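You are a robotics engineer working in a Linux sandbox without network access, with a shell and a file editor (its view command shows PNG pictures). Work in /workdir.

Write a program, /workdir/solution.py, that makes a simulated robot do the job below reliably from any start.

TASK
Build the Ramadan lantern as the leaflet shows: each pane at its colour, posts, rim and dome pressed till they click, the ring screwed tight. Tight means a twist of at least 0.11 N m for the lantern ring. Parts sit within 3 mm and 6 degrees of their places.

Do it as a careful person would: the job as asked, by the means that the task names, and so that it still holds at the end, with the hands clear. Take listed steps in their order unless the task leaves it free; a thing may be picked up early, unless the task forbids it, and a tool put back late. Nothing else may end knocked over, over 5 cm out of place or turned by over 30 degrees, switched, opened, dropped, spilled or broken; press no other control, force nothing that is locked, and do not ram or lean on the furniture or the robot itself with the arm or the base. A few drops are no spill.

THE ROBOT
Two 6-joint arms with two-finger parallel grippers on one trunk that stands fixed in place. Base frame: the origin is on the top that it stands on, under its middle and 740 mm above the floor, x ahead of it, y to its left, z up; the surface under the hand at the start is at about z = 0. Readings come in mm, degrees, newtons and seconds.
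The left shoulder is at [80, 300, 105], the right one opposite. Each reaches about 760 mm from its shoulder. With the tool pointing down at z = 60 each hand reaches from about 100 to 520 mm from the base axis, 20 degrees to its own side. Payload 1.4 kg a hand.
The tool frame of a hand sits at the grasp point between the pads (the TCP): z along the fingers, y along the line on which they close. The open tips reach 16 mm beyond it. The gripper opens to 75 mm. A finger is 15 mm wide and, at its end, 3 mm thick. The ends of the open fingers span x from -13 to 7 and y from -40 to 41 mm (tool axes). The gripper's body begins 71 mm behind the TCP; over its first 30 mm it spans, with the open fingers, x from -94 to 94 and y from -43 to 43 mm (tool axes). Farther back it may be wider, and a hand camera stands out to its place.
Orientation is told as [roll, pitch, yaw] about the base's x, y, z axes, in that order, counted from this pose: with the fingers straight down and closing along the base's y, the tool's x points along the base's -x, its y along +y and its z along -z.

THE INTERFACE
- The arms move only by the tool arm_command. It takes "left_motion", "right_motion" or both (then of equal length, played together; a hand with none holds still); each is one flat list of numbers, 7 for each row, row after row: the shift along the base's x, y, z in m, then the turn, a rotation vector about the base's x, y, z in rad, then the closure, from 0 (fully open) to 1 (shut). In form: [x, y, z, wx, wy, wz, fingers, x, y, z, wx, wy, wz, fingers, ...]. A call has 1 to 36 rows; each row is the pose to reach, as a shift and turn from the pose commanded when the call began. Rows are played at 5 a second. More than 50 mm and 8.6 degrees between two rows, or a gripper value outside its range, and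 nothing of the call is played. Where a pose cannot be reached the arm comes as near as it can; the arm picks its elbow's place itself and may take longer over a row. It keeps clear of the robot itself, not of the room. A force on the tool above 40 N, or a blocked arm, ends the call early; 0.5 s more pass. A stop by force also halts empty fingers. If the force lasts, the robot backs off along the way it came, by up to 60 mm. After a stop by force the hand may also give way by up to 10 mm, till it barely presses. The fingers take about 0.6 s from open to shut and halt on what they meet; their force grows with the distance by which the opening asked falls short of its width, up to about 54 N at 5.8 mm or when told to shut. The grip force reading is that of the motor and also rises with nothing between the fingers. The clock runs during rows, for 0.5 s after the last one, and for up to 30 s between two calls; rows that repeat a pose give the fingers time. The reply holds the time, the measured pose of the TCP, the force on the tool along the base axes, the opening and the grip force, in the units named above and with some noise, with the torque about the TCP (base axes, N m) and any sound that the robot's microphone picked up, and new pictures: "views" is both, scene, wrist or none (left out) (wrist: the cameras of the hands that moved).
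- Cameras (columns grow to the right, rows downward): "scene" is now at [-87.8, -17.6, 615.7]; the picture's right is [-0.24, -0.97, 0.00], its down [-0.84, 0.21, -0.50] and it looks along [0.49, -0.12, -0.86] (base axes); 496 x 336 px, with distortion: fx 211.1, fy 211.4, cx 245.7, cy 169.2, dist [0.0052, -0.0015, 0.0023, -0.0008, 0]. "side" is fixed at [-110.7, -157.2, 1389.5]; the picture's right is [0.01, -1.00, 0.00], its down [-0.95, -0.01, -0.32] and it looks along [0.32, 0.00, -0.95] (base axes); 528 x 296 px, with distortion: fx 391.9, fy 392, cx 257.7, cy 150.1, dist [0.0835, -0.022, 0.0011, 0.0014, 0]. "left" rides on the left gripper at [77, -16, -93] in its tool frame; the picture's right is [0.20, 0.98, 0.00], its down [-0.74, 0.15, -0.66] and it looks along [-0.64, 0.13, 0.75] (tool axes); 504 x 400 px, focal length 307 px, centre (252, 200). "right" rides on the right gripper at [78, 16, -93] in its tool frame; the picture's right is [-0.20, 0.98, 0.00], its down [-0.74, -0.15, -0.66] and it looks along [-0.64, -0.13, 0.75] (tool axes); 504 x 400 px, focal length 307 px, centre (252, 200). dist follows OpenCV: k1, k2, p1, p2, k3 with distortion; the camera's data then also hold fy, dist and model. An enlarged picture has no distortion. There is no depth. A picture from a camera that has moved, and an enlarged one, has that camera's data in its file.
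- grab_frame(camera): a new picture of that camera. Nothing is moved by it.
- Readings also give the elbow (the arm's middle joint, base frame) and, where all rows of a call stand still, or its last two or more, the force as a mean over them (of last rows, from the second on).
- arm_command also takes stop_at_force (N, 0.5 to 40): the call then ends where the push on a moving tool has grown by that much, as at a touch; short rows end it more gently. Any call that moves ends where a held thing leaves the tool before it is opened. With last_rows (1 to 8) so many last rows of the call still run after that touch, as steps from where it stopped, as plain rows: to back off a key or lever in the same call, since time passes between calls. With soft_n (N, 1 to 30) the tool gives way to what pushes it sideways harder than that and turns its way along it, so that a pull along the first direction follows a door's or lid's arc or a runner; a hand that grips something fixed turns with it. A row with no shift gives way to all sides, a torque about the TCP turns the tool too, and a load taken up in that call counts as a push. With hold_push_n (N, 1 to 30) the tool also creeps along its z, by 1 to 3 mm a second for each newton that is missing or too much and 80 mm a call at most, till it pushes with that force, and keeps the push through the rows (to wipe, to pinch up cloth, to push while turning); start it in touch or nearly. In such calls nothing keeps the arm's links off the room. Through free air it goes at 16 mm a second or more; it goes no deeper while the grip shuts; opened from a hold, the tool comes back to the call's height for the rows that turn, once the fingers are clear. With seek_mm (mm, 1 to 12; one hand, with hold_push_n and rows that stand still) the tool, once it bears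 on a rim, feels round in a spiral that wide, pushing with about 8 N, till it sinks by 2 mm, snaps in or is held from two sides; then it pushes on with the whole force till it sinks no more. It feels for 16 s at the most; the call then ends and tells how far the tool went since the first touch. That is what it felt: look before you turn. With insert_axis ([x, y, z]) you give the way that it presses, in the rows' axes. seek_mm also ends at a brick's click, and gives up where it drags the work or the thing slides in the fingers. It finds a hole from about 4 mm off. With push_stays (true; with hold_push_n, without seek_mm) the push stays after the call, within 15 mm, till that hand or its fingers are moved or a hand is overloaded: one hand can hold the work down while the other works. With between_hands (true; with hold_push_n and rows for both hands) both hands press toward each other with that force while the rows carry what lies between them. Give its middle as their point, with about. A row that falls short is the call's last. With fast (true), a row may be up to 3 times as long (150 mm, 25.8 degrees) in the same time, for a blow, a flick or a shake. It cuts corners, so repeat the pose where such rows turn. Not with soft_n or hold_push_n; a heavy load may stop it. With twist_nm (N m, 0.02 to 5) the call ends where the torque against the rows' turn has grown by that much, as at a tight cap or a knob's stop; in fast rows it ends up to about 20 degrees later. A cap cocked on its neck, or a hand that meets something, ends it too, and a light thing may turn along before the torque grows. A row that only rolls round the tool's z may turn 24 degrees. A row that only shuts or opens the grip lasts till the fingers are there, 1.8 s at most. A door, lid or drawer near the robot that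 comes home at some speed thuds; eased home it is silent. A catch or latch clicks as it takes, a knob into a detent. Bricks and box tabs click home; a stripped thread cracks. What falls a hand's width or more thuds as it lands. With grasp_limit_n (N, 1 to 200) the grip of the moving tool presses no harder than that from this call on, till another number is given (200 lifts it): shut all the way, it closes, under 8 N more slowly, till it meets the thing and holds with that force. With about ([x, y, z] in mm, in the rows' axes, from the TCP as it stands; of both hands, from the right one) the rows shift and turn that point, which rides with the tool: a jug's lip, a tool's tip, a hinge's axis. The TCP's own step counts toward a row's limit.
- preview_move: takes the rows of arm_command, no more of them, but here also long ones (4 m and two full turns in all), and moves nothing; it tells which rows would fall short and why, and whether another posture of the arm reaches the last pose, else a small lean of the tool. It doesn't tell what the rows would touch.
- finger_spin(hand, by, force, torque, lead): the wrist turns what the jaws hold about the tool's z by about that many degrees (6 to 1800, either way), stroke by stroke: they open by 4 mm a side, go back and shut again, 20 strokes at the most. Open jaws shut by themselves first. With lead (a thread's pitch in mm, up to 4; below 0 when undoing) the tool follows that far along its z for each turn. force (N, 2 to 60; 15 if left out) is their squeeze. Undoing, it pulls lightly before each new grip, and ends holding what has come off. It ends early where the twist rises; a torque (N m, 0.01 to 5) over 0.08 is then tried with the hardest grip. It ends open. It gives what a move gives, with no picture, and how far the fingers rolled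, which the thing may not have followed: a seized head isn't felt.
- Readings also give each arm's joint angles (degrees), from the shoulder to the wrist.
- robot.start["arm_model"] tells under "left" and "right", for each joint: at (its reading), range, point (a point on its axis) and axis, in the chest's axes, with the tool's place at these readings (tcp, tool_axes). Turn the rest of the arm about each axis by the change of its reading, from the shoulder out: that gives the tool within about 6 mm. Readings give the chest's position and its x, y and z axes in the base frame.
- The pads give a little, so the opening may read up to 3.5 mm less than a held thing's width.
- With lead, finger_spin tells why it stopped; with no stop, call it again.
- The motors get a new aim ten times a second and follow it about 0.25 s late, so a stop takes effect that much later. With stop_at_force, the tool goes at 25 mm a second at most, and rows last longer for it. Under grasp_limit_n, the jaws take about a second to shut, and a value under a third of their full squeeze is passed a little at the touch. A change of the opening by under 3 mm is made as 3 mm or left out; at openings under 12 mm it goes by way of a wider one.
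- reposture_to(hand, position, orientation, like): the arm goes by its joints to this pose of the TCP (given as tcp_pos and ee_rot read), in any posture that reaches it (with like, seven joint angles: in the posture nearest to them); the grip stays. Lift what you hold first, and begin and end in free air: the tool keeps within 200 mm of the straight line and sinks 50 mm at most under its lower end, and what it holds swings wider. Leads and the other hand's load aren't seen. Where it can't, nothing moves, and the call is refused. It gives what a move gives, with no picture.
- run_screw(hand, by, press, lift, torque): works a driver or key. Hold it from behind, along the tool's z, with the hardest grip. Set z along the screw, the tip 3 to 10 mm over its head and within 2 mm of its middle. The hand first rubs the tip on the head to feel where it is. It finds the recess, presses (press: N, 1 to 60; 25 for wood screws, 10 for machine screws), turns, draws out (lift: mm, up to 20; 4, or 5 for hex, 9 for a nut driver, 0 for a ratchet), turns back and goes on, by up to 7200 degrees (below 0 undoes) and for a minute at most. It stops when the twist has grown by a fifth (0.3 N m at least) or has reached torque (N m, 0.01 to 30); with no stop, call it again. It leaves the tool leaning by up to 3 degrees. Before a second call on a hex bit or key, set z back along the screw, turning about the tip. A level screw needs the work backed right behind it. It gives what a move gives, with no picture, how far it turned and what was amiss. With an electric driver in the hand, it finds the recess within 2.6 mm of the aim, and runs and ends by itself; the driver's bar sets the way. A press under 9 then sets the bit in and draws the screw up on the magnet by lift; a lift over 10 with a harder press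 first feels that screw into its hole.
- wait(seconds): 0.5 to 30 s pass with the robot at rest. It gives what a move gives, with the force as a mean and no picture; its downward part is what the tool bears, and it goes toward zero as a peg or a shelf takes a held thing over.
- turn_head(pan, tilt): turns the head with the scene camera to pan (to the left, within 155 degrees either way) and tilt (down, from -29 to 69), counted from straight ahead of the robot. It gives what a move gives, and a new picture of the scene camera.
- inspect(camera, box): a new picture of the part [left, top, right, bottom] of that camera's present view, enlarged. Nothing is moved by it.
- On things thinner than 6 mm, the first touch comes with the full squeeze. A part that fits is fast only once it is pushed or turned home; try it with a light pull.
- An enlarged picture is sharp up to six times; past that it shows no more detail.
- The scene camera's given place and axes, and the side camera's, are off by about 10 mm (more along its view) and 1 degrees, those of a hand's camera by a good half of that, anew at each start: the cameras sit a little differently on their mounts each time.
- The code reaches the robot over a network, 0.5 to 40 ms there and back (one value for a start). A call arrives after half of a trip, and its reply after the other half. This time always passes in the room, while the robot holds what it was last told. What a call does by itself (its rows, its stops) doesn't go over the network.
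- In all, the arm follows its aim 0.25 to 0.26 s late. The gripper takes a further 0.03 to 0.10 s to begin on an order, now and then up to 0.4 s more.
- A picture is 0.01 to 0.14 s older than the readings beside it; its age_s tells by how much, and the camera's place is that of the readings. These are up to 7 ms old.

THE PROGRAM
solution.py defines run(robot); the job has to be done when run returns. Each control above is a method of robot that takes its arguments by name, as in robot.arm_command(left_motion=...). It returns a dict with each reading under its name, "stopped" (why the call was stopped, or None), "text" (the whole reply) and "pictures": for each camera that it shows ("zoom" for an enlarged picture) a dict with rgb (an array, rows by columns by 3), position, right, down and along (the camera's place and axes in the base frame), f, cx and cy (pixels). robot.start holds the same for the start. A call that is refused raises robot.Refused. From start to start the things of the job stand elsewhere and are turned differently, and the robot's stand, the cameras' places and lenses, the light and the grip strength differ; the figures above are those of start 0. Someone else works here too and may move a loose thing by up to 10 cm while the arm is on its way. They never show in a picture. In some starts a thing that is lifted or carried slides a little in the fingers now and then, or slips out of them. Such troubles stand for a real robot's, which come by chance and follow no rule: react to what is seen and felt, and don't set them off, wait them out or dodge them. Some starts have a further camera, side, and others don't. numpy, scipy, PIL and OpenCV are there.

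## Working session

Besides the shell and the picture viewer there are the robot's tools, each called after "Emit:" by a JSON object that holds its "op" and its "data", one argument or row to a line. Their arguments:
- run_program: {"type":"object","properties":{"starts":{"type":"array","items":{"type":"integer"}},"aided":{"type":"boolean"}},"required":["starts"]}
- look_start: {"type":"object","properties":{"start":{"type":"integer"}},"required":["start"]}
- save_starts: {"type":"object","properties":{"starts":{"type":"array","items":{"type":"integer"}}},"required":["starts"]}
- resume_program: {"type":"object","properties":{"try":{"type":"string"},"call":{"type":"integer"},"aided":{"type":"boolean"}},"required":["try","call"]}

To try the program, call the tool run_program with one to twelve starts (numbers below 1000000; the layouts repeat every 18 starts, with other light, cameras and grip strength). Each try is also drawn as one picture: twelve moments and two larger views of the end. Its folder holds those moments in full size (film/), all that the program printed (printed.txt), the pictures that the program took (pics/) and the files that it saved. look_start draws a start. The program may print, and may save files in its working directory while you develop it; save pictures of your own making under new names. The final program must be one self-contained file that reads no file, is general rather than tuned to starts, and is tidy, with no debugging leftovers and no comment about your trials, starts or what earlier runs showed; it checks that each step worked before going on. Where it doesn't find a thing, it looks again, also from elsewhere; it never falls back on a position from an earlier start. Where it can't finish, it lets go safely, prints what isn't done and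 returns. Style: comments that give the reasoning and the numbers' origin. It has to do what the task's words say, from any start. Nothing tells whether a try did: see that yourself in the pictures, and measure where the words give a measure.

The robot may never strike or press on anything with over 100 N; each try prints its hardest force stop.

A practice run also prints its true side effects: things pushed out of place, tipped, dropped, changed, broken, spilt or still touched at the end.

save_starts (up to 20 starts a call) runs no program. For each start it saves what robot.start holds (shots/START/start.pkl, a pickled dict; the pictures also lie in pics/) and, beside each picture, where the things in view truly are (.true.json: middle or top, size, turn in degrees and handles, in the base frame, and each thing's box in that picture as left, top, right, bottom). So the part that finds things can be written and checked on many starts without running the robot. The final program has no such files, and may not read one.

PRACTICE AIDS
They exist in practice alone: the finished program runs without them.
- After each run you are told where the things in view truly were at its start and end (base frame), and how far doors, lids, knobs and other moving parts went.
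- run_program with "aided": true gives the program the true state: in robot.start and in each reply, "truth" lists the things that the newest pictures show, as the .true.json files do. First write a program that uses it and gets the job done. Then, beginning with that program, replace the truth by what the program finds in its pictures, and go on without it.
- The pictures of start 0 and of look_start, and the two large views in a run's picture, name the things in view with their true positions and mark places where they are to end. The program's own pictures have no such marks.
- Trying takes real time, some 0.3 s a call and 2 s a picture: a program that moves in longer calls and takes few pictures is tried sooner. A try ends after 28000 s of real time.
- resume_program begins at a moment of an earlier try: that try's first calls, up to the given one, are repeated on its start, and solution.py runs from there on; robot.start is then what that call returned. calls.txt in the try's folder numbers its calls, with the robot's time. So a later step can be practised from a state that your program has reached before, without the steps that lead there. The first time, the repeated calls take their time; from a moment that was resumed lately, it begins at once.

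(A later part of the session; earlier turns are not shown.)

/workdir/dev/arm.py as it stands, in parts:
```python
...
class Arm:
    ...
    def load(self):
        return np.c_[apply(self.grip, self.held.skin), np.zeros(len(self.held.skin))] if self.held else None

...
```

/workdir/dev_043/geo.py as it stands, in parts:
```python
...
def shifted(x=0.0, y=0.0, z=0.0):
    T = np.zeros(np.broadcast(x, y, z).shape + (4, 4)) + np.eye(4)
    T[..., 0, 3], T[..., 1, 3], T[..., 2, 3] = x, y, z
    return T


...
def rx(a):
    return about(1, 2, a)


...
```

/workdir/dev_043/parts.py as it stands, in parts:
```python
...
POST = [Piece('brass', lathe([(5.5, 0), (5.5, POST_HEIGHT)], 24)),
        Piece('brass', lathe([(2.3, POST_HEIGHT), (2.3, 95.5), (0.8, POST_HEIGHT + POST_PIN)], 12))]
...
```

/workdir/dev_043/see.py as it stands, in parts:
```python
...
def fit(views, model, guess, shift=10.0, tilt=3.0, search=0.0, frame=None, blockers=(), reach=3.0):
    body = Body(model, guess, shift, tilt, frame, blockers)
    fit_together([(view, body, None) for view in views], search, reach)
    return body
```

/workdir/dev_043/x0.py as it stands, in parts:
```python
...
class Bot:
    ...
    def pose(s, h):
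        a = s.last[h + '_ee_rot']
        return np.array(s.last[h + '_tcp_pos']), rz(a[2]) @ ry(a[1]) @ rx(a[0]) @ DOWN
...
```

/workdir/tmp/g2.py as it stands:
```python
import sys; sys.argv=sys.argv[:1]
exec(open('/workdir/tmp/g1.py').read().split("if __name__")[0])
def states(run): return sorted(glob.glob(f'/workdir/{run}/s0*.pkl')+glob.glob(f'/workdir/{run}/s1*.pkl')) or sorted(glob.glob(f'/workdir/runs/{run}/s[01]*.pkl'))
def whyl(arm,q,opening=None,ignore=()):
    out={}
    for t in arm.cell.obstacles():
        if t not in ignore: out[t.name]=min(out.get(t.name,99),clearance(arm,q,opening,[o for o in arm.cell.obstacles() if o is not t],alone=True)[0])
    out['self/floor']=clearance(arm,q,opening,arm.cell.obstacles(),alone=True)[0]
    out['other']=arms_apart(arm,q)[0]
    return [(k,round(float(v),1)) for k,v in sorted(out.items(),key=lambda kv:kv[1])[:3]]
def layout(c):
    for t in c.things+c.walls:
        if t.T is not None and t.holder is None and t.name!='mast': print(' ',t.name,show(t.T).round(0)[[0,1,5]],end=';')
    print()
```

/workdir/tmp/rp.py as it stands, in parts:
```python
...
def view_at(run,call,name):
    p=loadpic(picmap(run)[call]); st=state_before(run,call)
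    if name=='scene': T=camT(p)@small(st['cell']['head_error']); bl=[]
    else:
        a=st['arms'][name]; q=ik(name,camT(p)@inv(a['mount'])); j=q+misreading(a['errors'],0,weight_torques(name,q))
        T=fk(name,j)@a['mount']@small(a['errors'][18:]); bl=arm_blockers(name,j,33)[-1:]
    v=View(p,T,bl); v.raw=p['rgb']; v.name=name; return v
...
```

```bash
cd /workdir && sed -n 701,790p runs/044_start1012/log.txt | cut -c1-250; ls runs/044_start1012 | grep -v "^v\|^s[0-9]"; cat tmp/m.py
```

```text
c614 ===== set_part post 0 855.10 
c615 see scene base [232.2 22 -1.3 -0.2 0.2 1.9] [-1.91 -0.8 -0.98 -0.15 -0.21 -0.03] 0.75 147 #277@615
c616 see scene rim [219.4 -515.4 2.6 -0.2 -0.1 -60.4] [3.3 -0.6 4.2 0.6 -0.8 0.] 0.95 227 #278@616
c617 see scene dome [336.6 -311.5 -1.8 -0.2 0.4 -16.6] [1.3 -2.1 -1.8 -0.2 0.4 0.] 0.87 209 #279@617
c618 see scene crown [360 -594.1 0.7 -0 -0.2 -54.] [-0.21 -1.16 0.65 -0.03 -0.24 0.] 0.96 50 #280@618
c619 see scene ring [217.7 -374.8 12.6 -102 0.1 -10.7] [-2.2 -0.3 5 -0 1.5 0.4] 0.56 141 #281@619
c619 grasp post left [-1.5 0 107.5 180 20 180.] [-35.1 36.9 58.2 65.1 2.7 6.1] 
c621 see left post [446.6 32 3.9 0 0.5 -28.5] [0.77 -0.9 -1.73 -0.43 0.47 -0.] 1.00 94 #282@621
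c623 see left post [445.6 30.7 4.1 -0.2 1.3 -28.5] [-0.26 -1.68 0.23 -0.2 0.77 -0.] 0.99 110 #283@623
c627 at grasp [2.3 0.1 0.2 0.1 0.2 -0.1] 
c628 closed 2.90 55.30 
c629   TEXT ['stopped in row 9 (left hand): the held thing left the tool; the commanded pose is now the measured one'] 
c629 TROUBLE post the left arm fell short: stopped in row 9 (left hand): the held thing left the tool; the commanded pose is now the measured one follow:984 < line:1027 < grab:1624 < fetch:2163 < set_post:2202 < set_part:2492 < guarded:2610 
c629 ===== set_part post 1 870.50 
c630 TROUBLE post the left arm cannot follow a straight line there line:1026 < let_go:1673 < free_hands:1907 < recover:1915 
c630 ===== set_part post 2 871.40 
c632 see left post rack [448.1 -28.6 2.5 0 0 -178.8] [-0.1 1.8 2.4 0.4 -0.2 -0.3] 0.78 245 #284@632
c634 see left post [448.9 34.8 7.5 0 0 -178.8] [-2.2 -3.4 -0 0 -0 0.] 0.01 1 #285@634
c644 see scene post [367.3 61.5 6.1 -36.7 90 -106.] [-0.64 0.74 0.58 0.3 -0.04 -0.03] 0.65 44 #286@644
c644 candidate post 0.48 0.65 44 
c645 see scene post [198.7 -587 8.6 174 90 -150.8] [-3.1 -2.8 -2.5 -1.5 0 0.] 0.29 14 #287@645
c645 candidate post 0.29 0.29 14 
c646 see scene base [231.9 22 0.3 -0.3 0 1.9] [-2.3 -0.8 0.6 -0.2 -0.4 -0.1] 0.74 303 #288@646
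c647 see scene post [367.6 62.2 5.3 -167.8 90 123.] [0.2 0.07 -0.77 -0.09 0.02 -0.] 0.64 45 #289@647
c648 see scene rim [219.4 -515.3 2.7 -0.2 -0.1 -60.4] [3.2 -0.6 4.2 0.6 -0.8 0.] 0.94 225 #290@648
c649 see scene dome [336.5 -311.5 -1.8 -0.2 0.4 -16.6] [1.3 -2.1 -1.8 -0.2 0.4 0.] 0.86 207 #291@649
c650 see scene crown [360 -594.1 0.7 -0 -0.2 -54.] [-0.21 -1.16 0.66 -0.03 -0.24 0.] 0.96 50 #292@650
c651 see scene ring [217.5 -374.3 12.9 -102 0 -9.4] [-2.4 -0.7 5.4 0 0.3 0.1] 0.44 111 #293@651
c653 see left post [370 54.8 3 -167.1 89.7 123.7] [2.5 -0.3 7 -0.1 0.3 -0.1] 0.90 113 #294@653
c653 grasp post left [-11.3 0 33.2 -0 90 0.] [-43.3 47.3 63.2 69.8 0.1 -26.] 
c655 see left post [369.9 54.5 3.2 -165.8 89.7 124.7] [-0.18 -0.24 0.28 0.2 -0.03 0.] 0.90 114 #295@655
c657 see left post [370 54.8 5.7 -15.1 89.7 -84.6] [-2.5 0.2 -0.2 0 -0.6 0.] 0.95 153 #296@657
c661 at grasp [0.31 0.34 0.28 0.08 0.25 -0.02] 
c662 closed 9.50 55.60 
c663 lifted 9.50 
c663 route 22.00 100 14 3 
c664 grasp post right [-4.4 0 107.6 180 30 180.] [30.2 -32.4 110.9 71.5 9.6 13.3] 
c666 see right post [217.2 -180.2 93.9 1.6 -3 46.5] [1.4 1.7 -5.2 0.2 -1.7 0.] 0.88 84 #297@666
c668 see right post [218.7 -179.7 95.8 1.1 -3.2 46.5] [1.58 -0.72 1.83 -0.49 -0.25 0.03] 0.76 90 #298@668
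c672 at grasp [1.66 -0.07 0.27 -0.11 1.03 0.51] 
c673 closed 0.00 43.30 
c675 TROUBLE post the fingers missed the post take:1588 < pass_on:1652 < fetch:2165 < set_post:2202 < set_part:2492 < guarded:2610 
c675 ===== set_part post 3 922.30 
c676 route 22.00 100 48 5 
c684 see left post [248.8 238.5 3 171 89.7 151.2] [2.5 1.6 -0.8 -0.2 0.3 0.] 0.88 107 #299@684
c685 see scene base [231.9 22 0.2 -0.3 0 1.9] [-2.3 -0.8 0.5 -0.2 -0.4 -0.] 0.74 312 #300@685
c686 see scene post [248.2 241.9 2.9 170.3 89.7 150.3] [0.1 3 -1.6 0.2 0 0.] 0.82 64 #301@686
c687 see scene rim [219.5 -515.6 2.4 -0.2 -0.2 -60.4] [3.5 -0.6 3.9 0.6 -0.9 0.1] 0.86 235 #302@687
c688 see scene dome [336.4 -311.4 -1.6 -0.2 0.4 -16.5] [1.1 -2.1 -1.6 -0.2 0.4 0.1] 0.91 189 #303@688
c689 see scene crown [360.2 -594.4 0.4 0 -0.1 -54.] [0.08 -1.19 0.45 0.03 -0.15 0.] 0.85 44 #304@689
c690 see scene ring [217.3 -374.6 13.1 -102 -0.1 -11.5] [-2.6 -0.8 5 -0 2.4 0.4] 0.58 145 #305@690
c692 see left post [250.3 238.7 1.7 172.8 89.5 153.1] [1.2 0.72 1.38 -0.07 0.24 0.02] 0.89 107 #306@692
c692 grasp post left [-11.3 0 33.2 -0 90 0.] [-18.4 7.5 123.2 49.9 0.1 -1.3] 
c694 see left post [249.6 237.2 2.7 168.9 89.7 148.7] [-0.97 -1.7 -0.15 0.42 -0.19 0.] 0.89 102 #307@694
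c696 see left post [248.9 237.9 4.8 10.1 89.6 -10.1] [-2 0.5 -0.9 0.1 -0.7 -0.] 0.93 152 #308@696
c698 at grasp [0.51 0.22 0.16 -0.02 0.22 -0.02] 
c699 closed 9.50 56.10 
c700 lifted 9.50 
c701 route 22.00 100 20 3 
c703 grasp post right [-4.4 0 107.6 180 30 180.] [32.1 -30.7 107.9 73.4 7.5 12.3] 
c705 see right post [217.6 -181.3 101.6 1.8 -2.2 46.4] [1.6 2.2 -5.4 1.5 -2 0.] 0.89 87 #309@705
c707 see right post [227.1 -175.1 104.6 0.3 -9.9 46.6] [11.2 -2.5 2.7 -1.5 -7.7 0.3] 0.80 89 #310@707
c711 at grasp [1.02 -0.21 -0.5 -0.05 0.45 0.18] 
c712 closed 0.00 42.60 
c714 TROUBLE post the fingers missed the post take:1588 < pass_on:1652 < fetch:2165 < set_post:2202 < set_part:2492 < guarded:2610 
c714 ===== set_part post 4 989.10 
c714 route 11.00 400 102 5 
c722 see left post [248.2 236.3 2.9 165.8 89.7 146.1] [2.6 -0.7 -0.6 -0.4 0.2 0.1] 0.90 109 #311@722
c723 see scene base [231.9 22 0.2 -0.3 0 1.9] [-2.2 -0.8 0.5 -0.2 -0.4 -0.1] 0.74 312 #312@723
c724 see scene post [247.6 239.7 2.8 164.9 89.7 145.2] [0.2 3 -1.7 0 0 0.] 0.81 63 #313@724
c725 see scene rim [219.5 -515.7 2.3 -0.2 -0.2 -60.4] [3.7 -0.6 3.8 0.6 -0.9 0.] 0.80 218 #314@725
c726 see scene dome [336.1 -311.1 -0.9 -0.2 0.3 -16.6] [0.68 -1.9 -0.9 -0.21 0.3 0.02] 0.95 151 #315@726
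c727 see scene crown [360.1 -594.1 0.6 -0 -0.2 -54.] [-0.18 -1.15 0.63 -0.02 -0.24 0.] 0.96 50 #316@727
c728 see scene ring [217.4 -374.7 12.9 -102 0 -11.4] [-2.4 -0.6 5 0 2.3 0.5] 0.55 137 #317@728
c730 see left post [249.2 236.4 2 163.2 89.7 143.6] [0.9 0.4 0.95 0.07 0.06 0.03] 0.89 107 #318@730
c730 grasp post left [-11.3 0 33.2 -0 90 0.] [-19 7.2 123.4 49.7 0.1 -0.7] 
c732 see left post [249 235.2 2.5 156 89.8 136.1] [-0.51 -1.11 0.19 0.18 -0.1 0.] 0.89 102 #319@732
c734 see left post [248.3 235.7 4.2 9.2 89.4 -10.8] [-1.64 0.18 -0.85 0.08 -0.78 -0.] 0.94 154 #320@734
c737 at grasp [0.63 -0.06 0.18 0.07 0.32 0.24] 
c738 closed 9.50 55.60 
c739 lifted 9.50 
c740 route 22.00 100 19 3 
c742 grasp post right [-4.4 0 107.6 180 30 180.] [36.9 -31.1 108 72.9 -2.3 -4.8] 
c744 see right post [219.5 -184.3 103.1 0.9 -1.8 31.5] [0.7 -0.6 -4.5 0.4 -1.6 0.] 0.88 85 #321@744
c746 see right post [228.6 -178.8 105.9 -0.2 -8.9 31.6] [10.7 -0 2.5 -1.1 -7.1 0.1] 0.83 91 #322@746
c750 at grasp [0.45 0.23 -0.73 0.16 0.83 0.05] 
c751 closed 0.00 43.20 
c753 TROUBLE post the fingers missed the post take:1588 < pass_on:1652 < fetch:2165 < set_post:2202 < set_part:2492 < guarded:2610 
c753 GAVE UP no success with the post in 5 tries 
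c753 route 11.00 400 79 5 
calls.txt
film
film.png
joints.txt
log.txt
m0233_left_2_6.pkl
m0237_left_2_0.pkl
m0241_left_2_0.pkl
m0250_left_2_0.pkl
m0268_left_6_6.pkl
m0272_left_6_0.pkl
m0277_left_6_0.pkl
m0287_left_6_0.pkl
m0305_left_4_6.pkl
m0309_left_4_0.pkl
m0313_left_4_0.pkl
m0323_left_4_0.pkl
m0339_left_8_6.pkl
m0343_left_8_0.pkl
m0348_left_8_0.pkl
m0358_left_8_0.pkl
m0374_left_7_6.pkl
m0378_left_7_0.pkl
m0388_left_7_0.pkl
m0406_left_3_6.pkl
m0410_left_3_0.pkl
m0420_left_3_0.pkl
m0438_left_5_6.pkl
m0442_left_5_0.pkl
m0452_left_5_0.pkl
m0489_right_9_6.pkl
m0492_right_9_0.pkl
m0502_right_9_0.pkl
m0520_right_10_6.pkl
m0523_right_10_0.pkl
m0532_right_10_0.pkl
m0549_right_11_6.pkl
m0553_right_11_0.pkl
m0558_right_11_0.pkl
m0563_right_11_0.pkl
m0572_right_11_0.pkl
m0579_right_11_0.pkl
m0599_left_12_6.pkl
m0602_left_12_0.pkl
m0612_left_12_0.pkl
pics
printed.txt
prof.txt
solution.py
import sys, cv2, numpy as np
# usage: m.py out cols scale files...
out=sys.argv[1]; cols=int(sys.argv[2]); sc=float(sys.argv[3]); fs=sys.argv[4:]
ims=[cv2.imread(f) for f in fs]
ims=[cv2.resize(i,None,fx=sc,fy=sc,interpolation=cv2.INTER_CUBIC if sc>1 else cv2.INTER_AREA) for i in ims]
H=max(i.shape[0] for i in ims); W=max(i.shape[1] for i in ims)
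rows=(len(ims)+cols-1)//cols
M=np.zeros((rows*H,cols*W,3),np.uint8)
for k,(i,f) in enumerate(zip(ims,fs)):
    cv2.putText(i,f.split('/')[-1][:-4],(3,14),0,0.45,(0,255,255),1)
    M[k//cols*H:k//cols*H+i.shape[0],k%cols*W:k%cols*W+i.shape[1]]=i
cv2.imwrite(out,M)
```

```bash
cd /workdir && R=runs/044_start1012; python3 tmp/m.py tmp/a.png 3 0.9 $R/v297.jpg $R/v298.jpg $R/v309.jpg $R/v310.jpg $R/v321.jpg $R/v322.jpg
```

```text
(no output)
```

View /workdir/tmp/a.png

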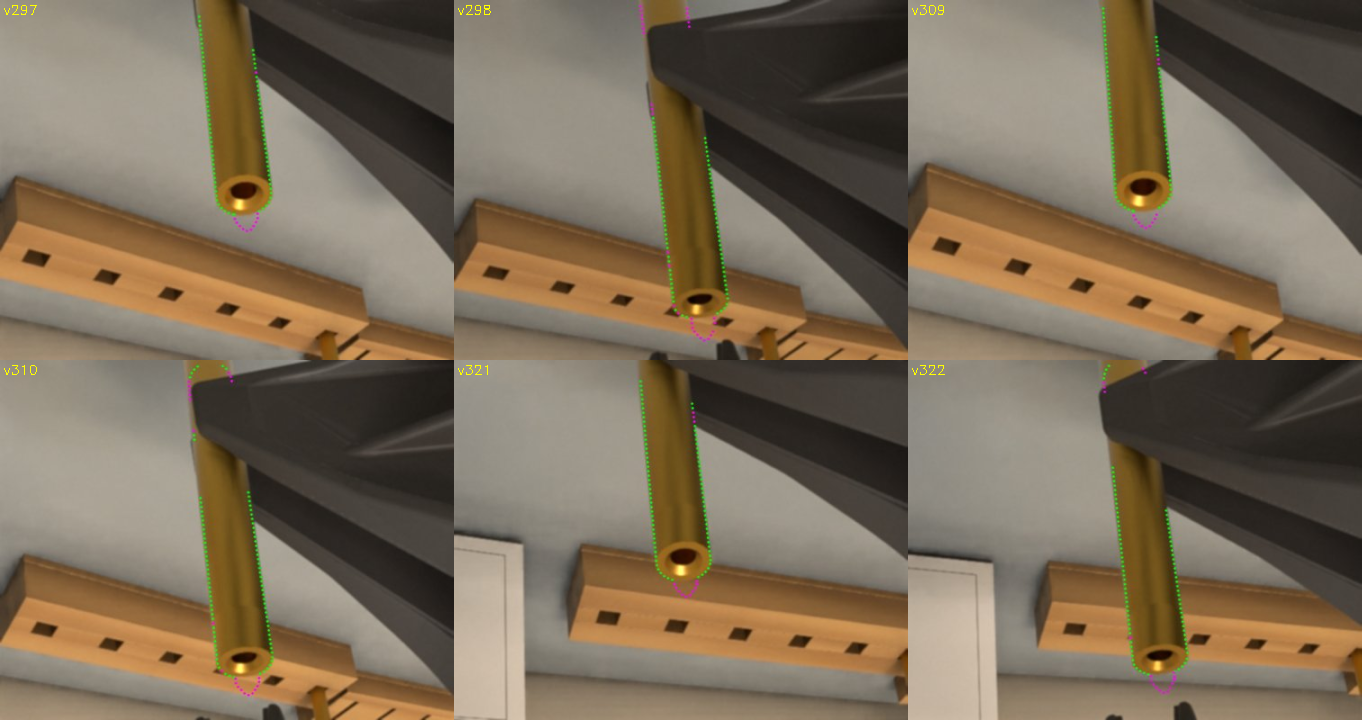

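```bash
cd /workdir && R=runs/044_start1012; python3 tmp/m.py tmp/a.png 3 0.9 $R/v286.jpg $R/v294.jpg $R/v296.jpg $R/v299.jpg $R/v301.jpg $R/v308.jpg; cat dev/parts.py
```

```text
# ---------------------------------------------------------------- the lantern's parts
# All sizes (mm) were measured in enlarged pictures of the parts. Each part's origin is the middle of its
# underside, and the corners of the six-sided ones lie on its x axis.

COLOURS = ('red', 'green', 'blue')
BASE_TOP, BASE_SIDE, WELL_FLOOR, WELL_SIDE = 30.4, 61.2, 16.3, 11.6     # the well is the candle's socket
SLOT_OUT, PIN_OUT, PIN_TOP = 48.4, 56.4, 38.0
PANE_HEIGHT, POST_HEIGHT, POST_PIN = 102.0, 90.0, 8.0
RIM_PLATE, COLLAR_TOP, COLLAR_OUT = 6.0, 16.0, 36.0
KNOB_TOP, STUD_TOP, CROWN_HEIGHT = 76.5, 98.0, 12.0
RING_LOOP = 32.4
RACK_PLACES = np.arange(100, -101, -40)
RACK_FLOOR = 5.0
RING_ENTRY = 9.5        # how far above its seat the ring meets the stud's tip


def base_model(marks=()):
    model = [Piece('gold', lathe([(77, 0), (77, 5.8), (72.7, 16.4)], 6)),
             Piece('gold', lathe([(70.7, 16.4), (70.7, BASE_TOP)], 6))]
    for k, colour in enumerate(marks):
        model += [Piece(colour, block((52.85, 61.5), (-18, 18), (30.7,)), Z).placed(rz(60 * k + 30)),
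                  Piece(colour, block((61.5,), (-18, 18), (18.6, 30.7)), X).placed(rz(60 * k + 30))]
    return model


def pane_model(colour):
    """Seen at a grazing angle a pane mirrors the room, so each face is a patch that counts only where it shows well."""
    corners = block((-21, 21), (-2, 2), (0, PANE_HEIGHT))
    return [Piece(colour, corners, rough=True)] \
        + [Piece(colour, corners[corners @ n == (corners @ n).max()], n) for n in (X, -X, Y, -Y, Z)]


def six_walls(outer, inner, bottom, top):
    return [Piece('gold', np.vstack([circle(r, z, 6, 60 * k)[:2] for r in (outer, inner) for z in (bottom, top)]))
            for k in range(6)]


def dome_model():
    profile = np.array([(49.2, 12), (52.4, 18), (48.2, 32.6), (33.5, 48.4), (13.5, 61)])
    model = [Piece('gold', lathe([(49.2, 0), profile[0]], 6)), Piece('gold', lathe(profile, 6)),
             Piece('gold', lathe([(11.9, 61), (11.9, KNOB_TOP)])),
             Piece('gold', lathe([(2.8, KNOB_TOP), (2.8, STUD_TOP - 1), (1.8, STUD_TOP)], 16))]
    for band, size in ((1, 4.1), (2, 3.0)):     # a dark dot sits in the middle of each face of two bands
        low, high = (np.array([r * math.sqrt(0.75), 0, z]) for r, z in profile[band:band + 2])
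        axes = np.array([Y, unit(high - low), np.cross(Y, unit(high - low))])
        dot = Piece('gap', circle(size, 0.3, 12) @ axes + (low + high) / 2, axes[2])
        model += [dot.placed(rz(30 + 60 * k)) for k in range(6)]
    return model


def crown_model(on_table):
    """On the table its sides are lost in its own shadow, and only the top is good to measure by."""
    profiles = [(13.5, 0), (13.5, 1.5)], [(13, 1.5), (17, 4), (17, CROWN_HEIGHT)]
    return [Piece('teal', lathe(profile), rough=on_table) for profile in profiles] \
        + [Piece('teal face', circle(17, CROWN_HEIGHT), Z), Piece('bore', circle(3.4, CROWN_HEIGHT, 16), Z)]


def ring_model():
    tube = apply(shifted(15.8) @ rx(90), circle(2.9, 0, 12))
    arc = Piece('gold', np.vstack([tube, apply(rz(15), tube)]))
    nut = [Piece('gold', lathe([(11.2, 0), (11.2, 11.4), (4, 17.4)], 24)),
           Piece('gold face', circle(11.1, 0), -Z), Piece('bore', circle(3.4, 0, 16), -Z)]
    return nut + [arc.placed(shifted(z=RING_LOOP) @ rx(90) @ rz(15 * k)) for k in range(24)]


POST = [Piece('brass', lathe([(5.5, 0), (5.5, POST_HEIGHT)], 24)),
        Piece('brass', lathe([(2.3, POST_HEIGHT), (2.3, 95.5), (0.8, POST_HEIGHT + POST_PIN)], 12))]
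CANDLE = [Piece('wax', lathe([(11, 0), (11, 58)])), Piece('white', circle(11, 58), Z)]
RIM = six_walls(69.25, 40.25, 0, RIM_PLATE) + six_walls(42.8, 40.25, RIM_PLATE, COLLAR_TOP)
PANE_RACK = [Piece('wood', block((-32, 32), (-116.5, 116.5), (0, 22)))]
POST_RACK = [Piece('wood', block((-23.7, 23.7), (-118, 118), (0, 27.7)))]
LEAFLET = [Piece('paper', [(x + t, y, z) for y in (-212, 212) for x, z in ((0, 0), (80, 294)) for t in (0, 1)])]
```

View /workdir/tmp/a.png

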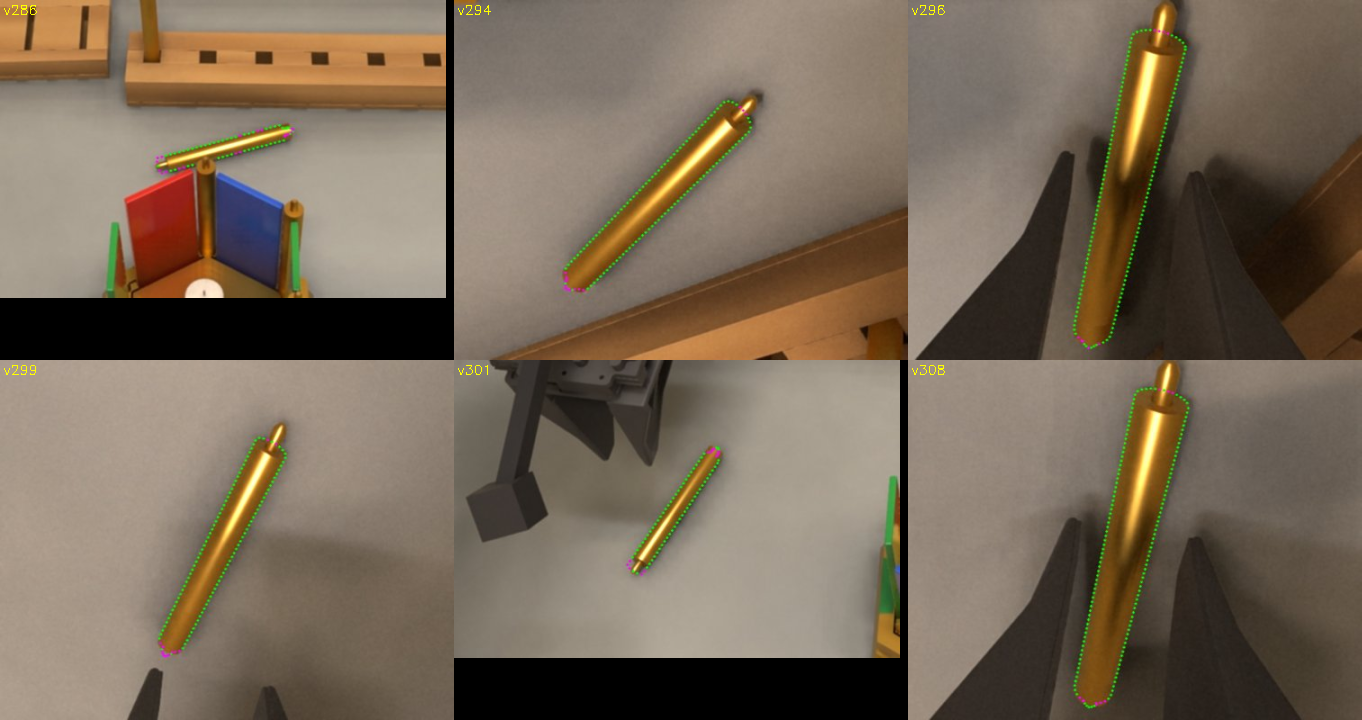

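```bash
cd /workdir && cat dev/see.py
```

```text
# ---------------------------------------------------------------- shapes

def circle(r, z, n=36, phase=0.0):
    a = np.radians(np.arange(n) * 360.0 / n + phase)
    return np.stack([r * np.cos(a), r * np.sin(a), np.full(n, float(z))], 1)


def lathe(profile, n=36):
    return np.vstack([circle(r, z, n) for r, z in profile])


def block(x, y, z):
    return np.array([[a, b, c] for a in x for b in y for c in z], float)


class Piece:
    """A convex lump of one colour or, given a normal, a flat patch on a lump's surface.

    A rough piece covers what lies behind it, but its outline is not good enough to measure by."""

    def __init__(self, colour, points, normal=None, rough=False):
        self.colour, self.points, self.normal, self.rough = colour, np.asarray(points, float), normal, rough

    def placed(self, T):
        normal = None if self.normal is None else T[:3, :3] @ self.normal
        return Piece(self.colour, apply(T, self.points), normal, self.rough)

    def faces(self):
        return np.unique(ConvexHull(self.points).equations.round(5), axis=0)

    def hides(self, eye, points, grow):
        """Whether the lump, grown by so many mm, lies between the eye and each of the points."""
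        height = self.faces[:, :3] @ eye + self.faces[:, 3] - grow
        rate = (points - eye) @ self.faces[:, :3].T
        t = -height / np.where(rate == 0, 1e-9, rate)
        enter = np.where(rate < 0, t, 0).max(1)
        return enter < np.minimum(np.where(rate >= 0, t, 1).min(1), 1)

    def gap(self, points):
        """How far the points (3 x n) are from the lump at least."""
        return np.maximum((self.faces[:, :3] @ points + self.faces[:, 3:]).max(0), box_gap(points, self.points))


def box_gap(points, cloud):
    beyond = np.maximum(cloud.min(0)[:, None] - points, points - cloud.max(0)[:, None])
    return np.sqrt(np.sum(np.maximum(beyond, 0) ** 2, 0)) + np.minimum(beyond.max(0), 0)


def hidden(eye, points, blockers, grow=1.0):
    """Which of the points this eye cannot see for the blockers, a list of (pieces, pose)."""
    out = np.zeros(len(points), bool)
    for pieces, T in blockers:
        back = inv(T)
        origin, local = apply(back, eye), apply(back, points)
        for q in pieces:
            if q.normal is None:
                out |= q.hides(origin, local, grow)
    return out


# ---------------------------------------------------------------- pictures

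def pale(u, v):
    return ramp(-np.abs(u - 0.08), -0.26, -0.17) * ramp(-np.abs(v - 0.1), -0.36, -0.25)


# How much a pixel looks like each material, from u = ln(R/G), v = ln(G/B) and l = ln(brightness), all
# counted from the table's own grey. Brass has u 0.3 and v 0.9, wood 0.3 and 0.45; wax and the walls
# are only 0.2 warmer (u + v) than the table, and the leaflet's paper 0.12.
MATERIALS = {
    'gold': lambda u, v, l: ramp(v + 0.4 * u, 0.38, 0.78) * ramp(u, -0.35, -0.1) * ramp(v - u, -0.5, -0.1),
    'brass': lambda u, v, l: ramp(v - 0.5 * u, 0.3, 0.55) * ramp(u, -0.35, -0.1),
    'wood': lambda u, v, l: ramp(u + v, 0.25, 0.6) * ramp(u, 0.05, 0.15) * ramp(-np.abs(v - u - 0.15), -0.6, -0.3),
    'red': lambda u, v, l: ramp(u - 0.6 * v, 0.04, 0.55),
    'green': lambda u, v, l: ramp(-u, -0.04, 0.35) * ramp(v, 0.0, 0.2),
    'blue': lambda u, v, l: ramp(-v - 0.4 * u, -0.03, 0.5),
    'teal': lambda u, v, l: ramp(-u, 0.0, 0.3) * ramp(v, -0.5, -0.3) * ramp(-v, -0.5, -0.3),
    'wax': lambda u, v, l: ramp(u + v, -0.03, 0.2) * pale(u, v) * ramp(l, -1.1, -0.7),
    'white': lambda u, v, l: ramp(l, -0.3, 0.7) * pale(u, v),
    'pale': lambda u, v, l: pale(u, v),
    'paper': lambda u, v, l: ramp(u + v, 0.03, 0.1) * ramp(-u - v, -0.21, -0.14),
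    'wall': lambda u, v, l: ramp(u + v, 0.13, 0.19) * ramp(-u - v, -0.5, -0.4),
    'table': lambda u, v, l: ramp(-np.abs(u + v - 0.02), -0.15, -0.09) * pale(u, v),
    'glass': lambda u, v, l: np.max([MATERIALS[colour](u, v, l) for colour in ('red', 'green', 'blue')], 0),
    'gap': lambda u, v, l: 1 - MATERIALS['gold'](u, v, l),
    'bore': lambda u, v, l: ramp(-l, 0.3, 2.5),
    'dark': lambda u, v, l: ramp(-l, -0.1, 1.1) * ramp(-np.abs(u) - np.abs(v), -0.8, -0.5),
}
WAXY = ['wax', 'white']
TABLE_SPOTS = block(np.arange(80, 420, 10), np.arange(-400, 400, 10), (0,))


class View:
    """One picture with its camera; T is that camera's pose, and the arms in it are its blockers."""

    def __init__(self, pic, T, blockers=(), grey=(0.04, 0.05, 4.9)):
        self.place(T)
        self.blockers = list(blockers)
        self.f, self.c = float(pic['f']), np.array([pic['cx'], pic['cy']], float)
        self.rgb = cv2.GaussianBlur(np.asarray(pic['rgb'], np.float32), (0, 0), 0.8)
        self.h, self.w = self.rgb.shape[:2]
        logs = np.log(self.rgb + 3.0)
        uvl = np.dstack([logs[..., 0] - logs[..., 1], logs[..., 1] - logs[..., 2], logs.mean(2)])
        spots = self.project(TABLE_SPOTS)
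        spots = spots[self.inside(spots)]
        seen = sample(uvl, spots) if len(spots) else np.zeros((0, 3))
        seen = seen[(np.abs(seen[:, :2] - 0.05).max(1) < 0.17) & (seen[:, 2] > 4.35)]
        self.grey = np.median(seen, 0) if len(seen) > 40 else np.array(grey)
        self.uvl = (uvl - self.grey).astype(np.float16)
        self.maps = {}

    def place(self, T):
        self.T, self.o, self.R = T, T[:3, 3], T[:3, :3]

    def map(self, colour):
        if colour not in self.maps:
            self.maps[colour] = MATERIALS[colour.split()[0]](*np.moveaxis(self.uvl.astype(np.float32), 2, 0)).astype(np.float32)
        return self.maps[colour]

    def project(self, P):
        d = (np.asarray(P, float) - self.o) @ self.R
        return self.c + self.f * d[..., :2] / np.maximum(d[..., 2:], 1.0)

    def depth(self, P):
        return (np.asarray(P, float) - self.o) @ self.R[:, 2]

    def inside(self, uv, border=2):
        return (uv[..., 0] > border) & (uv[..., 0] < self.w - 1 - border) & \
               (uv[..., 1] > border) & (uv[..., 1] < self.h - 1 - border)

    def mask(self, clouds, grow=0):
        """Where the convex hulls of these point clouds lie in the picture."""
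        m = np.zeros((self.h, self.w), np.uint8)
        for P in clouds:
            P = P[self.depth(P) > 5]
            if len(P) > 2:
                hull = cv2.convexHull(np.clip(self.project(P), -2e4, 2e4).astype(np.float32))
                cv2.fillConvexPoly(m, np.round(hull * 8).astype(np.int32), 1, shift=3)
        if grow >= 1:
            k = 2 * int(grow) + 1
            m = cv2.dilate(m, cv2.getStructuringElement(cv2.MORPH_ELLIPSE, (k, k)))
        return m


def sample(image, uv):
    flat = np.asarray(uv, np.float32).reshape(-1, 2)
    grid = np.resize(flat, (len(flat) // 512 + 1, 512, 2))     # remap takes no side over 32767
    out = cv2.remap(image, grid[..., 0], grid[..., 1], cv2.INTER_LINEAR, borderMode=cv2.BORDER_REPLICATE)
    return out.reshape((-1,) + image.shape[2:])[:len(flat)].reshape(np.shape(uv)[:-1] + image.shape[2:])


def outline(view, model, T, blockers=(), spacing=5.0):
    """Points (in the part's frame) on the borders of the model's colours as this view sees them.

    Returns the points, their outward normals in the picture and their colours."""
    eye = apply(inv(T), view.o)
    pieces = [q for q in model if q.normal is None or q.normal @ unit(eye - q.points.mean(0)) > 0.18]
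    world = [apply(T, q.points) for q in pieces]
    # Where the model borders on its own colour, there is no edge to be seen.
    around = list(zip(pieces, world)) + [(q, apply(B, q.points)) for lumps, B in blockers for q in lumps]
    own = {c: view.mask([P for q, P in around if q.colour == c]) for c in {q.colour for q in pieces}}
    patches = view.mask([P for q, P in zip(pieces, world) if q.normal is not None], 3)
    points, normals, colours = [np.zeros((0, 3))], [np.zeros((0, 2))], []
    for q, P in zip(pieces, world):
        depth = view.depth(P)
        if q.rough or depth.min() < 8:
            continue
        uv = view.project(P)
        ring = cv2.convexHull(uv.astype(np.float32), returnPoints=False).ravel()
        nxt = np.roll(ring, -1)
        side = uv[nxt] - uv[ring]
        length = np.maximum(np.linalg.norm(side, axis=1), 1e-9)
        ends = np.cumsum(length)
        step = np.clip(ends[-1] / 24, 2.0, max(spacing, ends[-1] / 2000))
        s = np.arange(step / 2, ends[-1], step)
        k = np.searchsorted(ends, s)
        a = 1 - (ends[k] - s) / length[k]
        i, j = ring[k], nxt[k]
        b = (a * depth[i] / (a * depth[i] + (1 - a) * depth[j]))[:, None]
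        at = uv[i] + a[:, None] * side[k]
        n = np.stack([side[k, 1], -side[k, 0]], 1) / length[k, None]
        n *= np.sign(np.sum(n * (at - uv.mean(0)), 1))[:, None]
        keep = view.inside(at, 5)
        at, n, spots = at[keep], n[keep], ((1 - b) * q.points[i] + b * q.points[j])[keep]
        px, out = np.round(at).astype(int), np.round(at + 2.5 * n).astype(int)
        keep = own[q.colour][out[:, 1], out[:, 0]] == 0
        if q.normal is None:
            keep &= patches[px[:, 1], px[:, 0]] == 0
        points.append(spots[keep])
        normals.append(n[keep])
        colours += [q.colour] * int(keep.sum())
    points = np.vstack(points)
    keep = ~hidden(view.o, apply(T, points[:, :3]), view.blockers + list(blockers))
    keep &= ~hidden(eye, points[:, :3], [(model, np.eye(4))], -0.6)
    return points[keep], np.vstack(normals)[keep], np.array(colours, object)[keep]


def find_edges(view, uv, n, colours, reach):
    """Along each normal, how far off the material really ends (px), and how clearly (0 to 1)."""
    reach = int(math.ceil(reach))
    s = np.arange(-reach - 3, reach + 4)
    along = np.stack([-n[:, 1], n[:, 0]], 1)
    grid = uv[:, None, None] + s[None, :, None, None] * n[:, None, None] \
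        + np.array([-1.5, 0, 1.5])[None, None, :, None] * along[:, None, None]
    m = np.zeros(grid.shape[:2], np.float32)
    for c in set(colours):
        m[colours == c] = sample(view.map('pale' if c in WAXY else c), grid[colours == c]).mean(2)

    def sides(a):
        return (a[:, :-6] + a[:, 1:-5] + a[:, 2:-4]) / 3, (a[:, 4:-2] + a[:, 5:-1] + a[:, 6:]) / 3

    # A flat face is evenly lit, so its outer edge, or that of a bore in it, is where the shade departs from its own.
    logs = np.log(sample(view.rgb, grid).mean(2) + 3.0)
    face, bore = np.array([c.endswith('face') for c in colours], bool), colours == 'bore'

    def departure(rows, end):
        return ramp(np.linalg.norm(logs[rows] - logs[rows, end].mean(1, keepdims=True), axis=2), 0.08, 0.3)

    m[face] = ramp(m[face, :3].mean(1, keepdims=True), 0, 0.5) * (1 - departure(face, slice(3)))
    m[bore] = departure(bore, slice(-3, None))
    # Before a ground of its own colour, a part shows only by a change of shade. That counts for less on
    # shiny parts, but it is all there is to tell wax from the table and the walls.
    inner, outer = sides(m)
    shade = np.linalg.norm(np.subtract(*sides(logs)), axis=2)
    worth = np.where(np.isin(colours, WAXY), 1, 0.3)[:, None]
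    step = np.maximum(inner - outer, worth * np.minimum(inner, outer) * ramp(shade, 0.05, 0.45))
    step[~view.inside(grid[:, 3:-3, 1], 3)] = 0
    best = np.argmax(step * (1 - 0.4 * (s[3:-3] / reach) ** 2), 1)
    clear = step[np.arange(len(uv)), best]
    off = s[3:-3][best].astype(float)
    # The fine place comes from the plain colours, where blur is symmetric.
    t = np.arange(-4, 4.5, 0.5)
    for _ in range(2):
        rgb = sample(view.rgb, uv[:, None] + (off[:, None] + t)[..., None] * n[:, None])
        a, b = rgb[:, :3].mean(1), rgb[:, -3:].mean(1)
        share = np.einsum('ijk,ik->ij', rgb[:, 3:-3] - b[:, None], a - b) / (np.sum((a - b) ** 2, 1)[:, None] + 1e-3)
        off += np.clip(0.5 * (np.clip(share, 0, 1) - 0.5).sum(1), -1.0, 1.0)
    return off, clear


def best_shift(view, uv, n, colours, radius, blur):
    """The shift of the whole outline (px) at which most of it lies on its material's border."""
    step = max(1.0, blur / 1.5, radius / 30)
    g = np.arange(-radius, radius + step, step)
    shifts = np.stack(np.meshgrid(g, g), -1).reshape(-1, 2)
    score = np.zeros(len(shifts))
    every = max(1, len(uv) // 150)
    uv, n, colours = uv[::every], n[::every], colours[::every]
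    for c in set(colours):
        m = cv2.GaussianBlur(view.map(c), (0, 0), blur / 1.5)
        at, d = uv[colours == c][:, None] + shifts, blur * n[colours == c][:, None]
        contrast = np.clip(sample(m, at - d) - sample(m, at + d), 0, 1)
        if c in WAXY:
            logs = cv2.GaussianBlur(np.log(view.rgb + 3.0), (0, 0), blur / 3)
            shade = np.linalg.norm(sample(logs, at - d / 2) - sample(logs, at + d / 2), axis=2)
            contrast = 0.3 * contrast + ramp(shade, 0.03, 0.2) * sample(view.map('pale'), at - d)
        score += contrast.sum(0)
    score *= 1 - 0.25 * np.sum(shifts ** 2, 1) / radius ** 2
    return shifts[np.argmax(score)]


class Body:
    """A model whose pose T is to be fitted to pictures.

    shift (mm) and tilt (degrees) tell how far the guess may be off, along and about the axes of frame. After the
    fit, shown tells how many of its outline points were in sight, count and share how many of them lie on true
    edges, and cov how sure the pose is."""

    def __init__(self, model, guess, shift, tilt, frame=None, blockers=()):
        self.model, self.guess, self.blockers = model, guess, blockers
        self.frame = guess if frame is None else frame
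        self.sigma = np.concatenate([np.broadcast_to(shift, 3), np.radians(np.broadcast_to(tilt, 3))])
        self.middle = np.vstack([q.points for q in model]).mean(0)
        self.x, self.shown, self.count, self.share, self.cov = np.zeros(6), 0, 0, 0.0, None

    @property
    def motion(self):
        return self.frame @ pose(turn(self.x[3:]), self.x[:3]) @ inv(self.frame)

    @property
    def T(self):
        return small(sixes(self.motion @ self.guess))       # this keeps rounding from skewing the axes

    def begin_at(self, T):
        """Start the fit from this pose, while the guess stays what the result is drawn to."""
        self.x = sixes(inv(self.frame) @ T @ inv(self.guess) @ self.frame) * np.r_[1, 1, 1, np.radians([1, 1, 1])]
        return self

    def rates(self, points, directions):
        """How far each of the six freedoms carries these points along these directions."""
        d = directions @ self.frame[:3, :3]
        return np.c_[d, np.cross(apply(inv(self.frame), points) - self.x[:3], d)]

    def good(self, share=0.5, count=25):
        return self.share >= share and self.count >= count


def adjust(bodies, edges, width):
    """Least squares for the bodies' poses, in which edges much more than width mm off lose their say."""
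    sigma = np.concatenate([b.sigma for b in bodies])
    for _ in range(4):
        H, g = np.diag(sigma ** -2.0), -np.concatenate([b.x for b in bodies]) / sigma ** 2
        for view, body, carrier, spots, n, target, weight in edges:
            eye = view.T if carrier is None else carrier.motion @ view.T
            P = apply(body.T, spots)
            d = apply(inv(eye), P)
            r = np.sum((target - view.c - view.f * d[:, :2] / d[:, 2:]) * n, 1)
            k = view.f / d[:, 2]
            dP = k[:, None] * np.c_[n, -np.sum(n * d[:, :2], 1) / d[:, 2]] @ eye[:3, :3].T
            J = np.hstack([b.rates(P, dP) * ((b is body) - (b is carrier)) for b in bodies])
            # Neighbouring points share their errors, so each counts as if it were good to 1.5 px only,
            # or to 0.4 mm where that is more: the models are no better.
            w = weight / (1 + (r / np.maximum(0.6, width * k)) ** 2) ** 2 / np.maximum(1.5, 0.4 * k) ** 2
            H, g = H + J.T @ (J * w[:, None]), g + J.T @ (w * r)
        cov = np.linalg.inv(H)
        for i, (b, dx) in enumerate(zip(bodies, (cov @ g).reshape(-1, 6))):
            b.x = np.r_[b.x[:3] + dx[:3], Rot.from_matrix(turn(dx[3:]) @ turn(b.x[3:])).as_rotvec()]
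            b.cov = cov[6 * i:6 * i + 6, 6 * i:6 * i + 6]


def fit_together(sights, search=0.0, reach=3.0):
    """Move bodies until their outlines lie on the edges in the views.

    Each sight is a view, a body seen in it, and None or another body that carries the view's camera along.
    search (mm) is how far to look for a body as a whole, reach (mm) how far for each edge."""
    bodies = list(dict.fromkeys(body for sight in sights for body in sight[1:] if body))
    for part in (None,) * (search > 0) + (1.0, 1.0, 0.6, 0.35, 0.2, 0.0):
        edges, hits = [], {body: [] for body in bodies}
        for view, body, carrier in sights:
            T = body.T if carrier is None else inv(carrier.motion) @ body.T
            spots, n, colours = outline(view, body.model, T, body.blockers)
            if len(spots) < 6:
                continue
            uv = view.project(apply(T, spots))
            k = view.f / max(view.depth(apply(T, body.middle)), 60.0)
            if part is None:
                move = best_shift(view, uv, n, colours, search * k, max(1.5, 0.6 * reach * k))
                edges.append((view, body, carrier, spots, n, uv + move, 0.2))
            else:
                off, clear = find_edges(view, uv, n, colours, max(3.0, reach * part * k))
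                edges.append((view, body, carrier, spots, n, uv + off[:, None] * n, ramp(clear, 0.1, 0.35)))
                hits[body] += list((clear > 0.17) & (np.abs(off) < max(1.2, 0.4 * k)))
        adjust(bodies, edges, 1e3 if part is None else max(0.7 * reach * part, 0.25))
    for body in bodies:
        body.shown, body.count = len(hits[body]), int(np.sum(hits[body]))
        body.share = body.count / max(body.shown, 1)


def fit(views, model, guess, shift=10.0, tilt=3.0, search=0.0, frame=None, blockers=(), reach=3.0):
    body = Body(model, guess, shift, tilt, frame, blockers)
    fit_together([(view, body, None) for view in views], search, reach)
    return body
```

```bash
cd /workdir && cat > tmp/e1.py <<'E'
exec(open('/workdir/tmp/g2.py').read())
import glob
for f in sorted(glob.glob('/workdir/runs/0[34]*/log.txt')):
    run=f.split('/')[-2]
    for l in open(f):
        m=re.match(r'c(\d+) see (\w+) (post|candle) \[(.*?)\] \[(.*?)\] ([\d.]+) (\d+) #(\d+)@(\d+)',l)
        if not m: continue
        T=P6(m[4])
        if abs(T[2,2])>0.5 or float(m[6])<0.5: continue
        if m[3]=='candle': print(run,l[:150]); continue
        try: v=view_at(run,int(m[8]),m[2])
        except Exception as e: print(run,m[8],'noview',e); continue
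        out=[]
        for g in (T,T@shifted(z=98)@rx(180)):
            b=fit([v],POST,g,(10,10,2),(0.7,0.7,10),12,pose(p=g[:3,3]),[],3); out.append('%.2f %d/%d'%(b.share,b.count,b.shown))
        print(run,m[8],m[2],*out,sep=' | ')
E
python3 tmp/e1.py 2>&1 | tail -70
```

```text
042_start85 259 noview 259
042_start85 261 noview 261
042_start85 | 266 | left | 0.00 0/0 | 0.00 0/0
042_start85 | 267 | left | 0.00 0/0 | 0.00 0/0
042_start85 268 noview 268
043_start1014 312 noview 312
043_start1014 | 314 | scene | 0.00 0/0 | 0.00 0/0
043_start1014 | 319 | left | 0.00 0/0 | 0.00 0/0
043_start1014 | 320 | left | 0.00 0/0 | 0.00 0/0
043_start1014 321 noview 321
043_start1014 323 noview 323
043_start1014 328 noview 328
043_start1014 329 noview 329
043_start1014 330 noview 330
043_start1014 | 332 | scene | 0.00 0/0 | 0.00 0/0
043_start1014 | 337 | left | 0.00 0/0 | 0.00 0/0
043_start1014 338 noview 338
043_start1014 339 noview 339
043_start1014 341 noview 341
043_start1014 | 346 | left | 0.00 0/0 | 0.00 0/0
043_start1014 | 347 | left | 0.00 0/0 | 0.00 0/0
044_start1012 286 noview 286
044_start1012 | 289 | scene | 0.00 0/0 | 0.00 0/0
044_start1012 | 294 | left | 0.00 0/0 | 0.00 0/0
044_start1012 | 295 | left | 0.00 0/0 | 0.00 0/0
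044_start1012 296 noview 296
044_start1012 | 299 | left | 0.00 0/0 | 0.00 0/0
044_start1012 301 noview 301
044_start1012 | 306 | left | 0.00 0/0 | 0.00 0/0
044_start1012 | 307 | left | 0.00 0/0 | 0.00 0/0
044_start1012 | 308 | left | 0.01 1/71 | 0.00 0/70
044_start1012 | 311 | left | 0.00 0/0 | 0.00 0/0
044_start1012 313 noview 313
044_start1012 318 noview 318
044_start1012 319 noview 319
044_start1012 320 noview 320
```

```bash
cd /workdir && R=runs/044_start1012; grep -n "candle" $R/log.txt | grep "#" | cut -c1-150; grep -o '"name": "[^"]*candle[^}]*}' -m1 shots/0/pics/*scene*.true.json | head -2; python3 - <<'E'
import json,glob
f=sorted(glob.glob('/workdir/shots/*/pics/*scene*.true.json'))[0]
d=json.load(open(f))
d=d if isinstance(d,list) else d.get('things',d)
for t in d:
    if 'candle' in str(t): print(t)
E
```

```text
84:c107 see scene candle [395.5 412.4 -1.3 0 -0 41.1] [-0.16 0.65 -1.28 0.03 -0.02 -0.] 0.86 19 #43@107
86:c108 see scene candle [385.5 404 12 0 0 41.2] [12.4 -0.2 12 0 0 -0.] 0.64 14 #44@108
88:c109 see scene candle [411.8 426.1 -4.2 -0 -0 41.] [-4.4 1.3 -4.2 -0 -0 -0.] 0.77 10 #45@109
90:c112 see left candle [554.2 -49.6 4.6 -0.2 0.1 -26.6] [2.7 -0.4 4.6 -0.2 0.1 0.] 0.25 34 #46@112
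92:c113 see left candle [557.7 -90.6 3.9 -0 -0 -31.1] [2 7.6 3.9 -0 -0 -0.] 0.18 6 #47@113
94:c114 see left candle [158.4 -692.1 1 -0 0 -85.5] [0.3 2.4 1 -0 0 0.] 0.14 8 #48@114
97:c119 see left candle [537.1 -134.1 -2.8 0.5 -0 -48.2] [-0.6 2.1 -2.8 0.5 -0 -0.] 0.64 29 #49@119
99:c120 see left candle [540.9 150.9 -1.1 1.8 0 -24.8] [-0.4 3 -1.1 1.8 0 -0.] 0.70 42 #50@120
101:c121 see left candle [485.4 -78.3 -1.3 0.4 -0 -48.4] [-0.4 2.2 -1.3 0.4 -0 -0.] 0.57 21 #51@121
108:c127 see scene candle [529.6 -126.2 -0 0 0 -48.2] [0.05 -0.07 -0 0 0 0.] 0.00 0 #54@127
109:c136 see scene candle [397.4 413.5 -3.2 -0.4 -0 41.1] [2 0.2 -3.2 -0.4 -0 -0.] 0.88 50 #55@136
168:c216 see scene candle [394.7 410.7 -0.2 0 0.1 41.1] [-0.58 -0.51 -0.18 0.04 0.12 0.] 0.86 50 #81@216
173:c222 see left candle [390.9 409.3 0.3 0.6 -0.6 41.1] [-4.4 0.9 0.3 0.6 -0.6 0.] 0.96 120 #86@222
176:c224 see left candle [390.2 409.2 0.4 0.7 0 11.1] [-0.66 0.01 0.13 -0.07 0.2 -0.] 0.96 136 #87@224
177:c226 see left candle [392 411.1 0.8 1.3 -1 11.1] [2.1 1.5 0.4 0.6 -1 0.] 0.92 180 #88@226
"name": "lantern candle", "centre": [269.0, 176.0, 29.0], "size": [22.0, 22.0, 58.0], "yaw": -149.0, "tilt": 0, "foot_top_z": [0.0, 58.0], "box": [154, 177, 168, 191]}
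{'name': 'lantern candle', 'centre': [269.0, 176.0, 29.0], 'size': [22.0, 22.0, 58.0], 'yaw': -149.0, 'tilt': 0, 'foot_top_z': [0.0, 58.0], 'box': [154, 177, 168, 191]}
```

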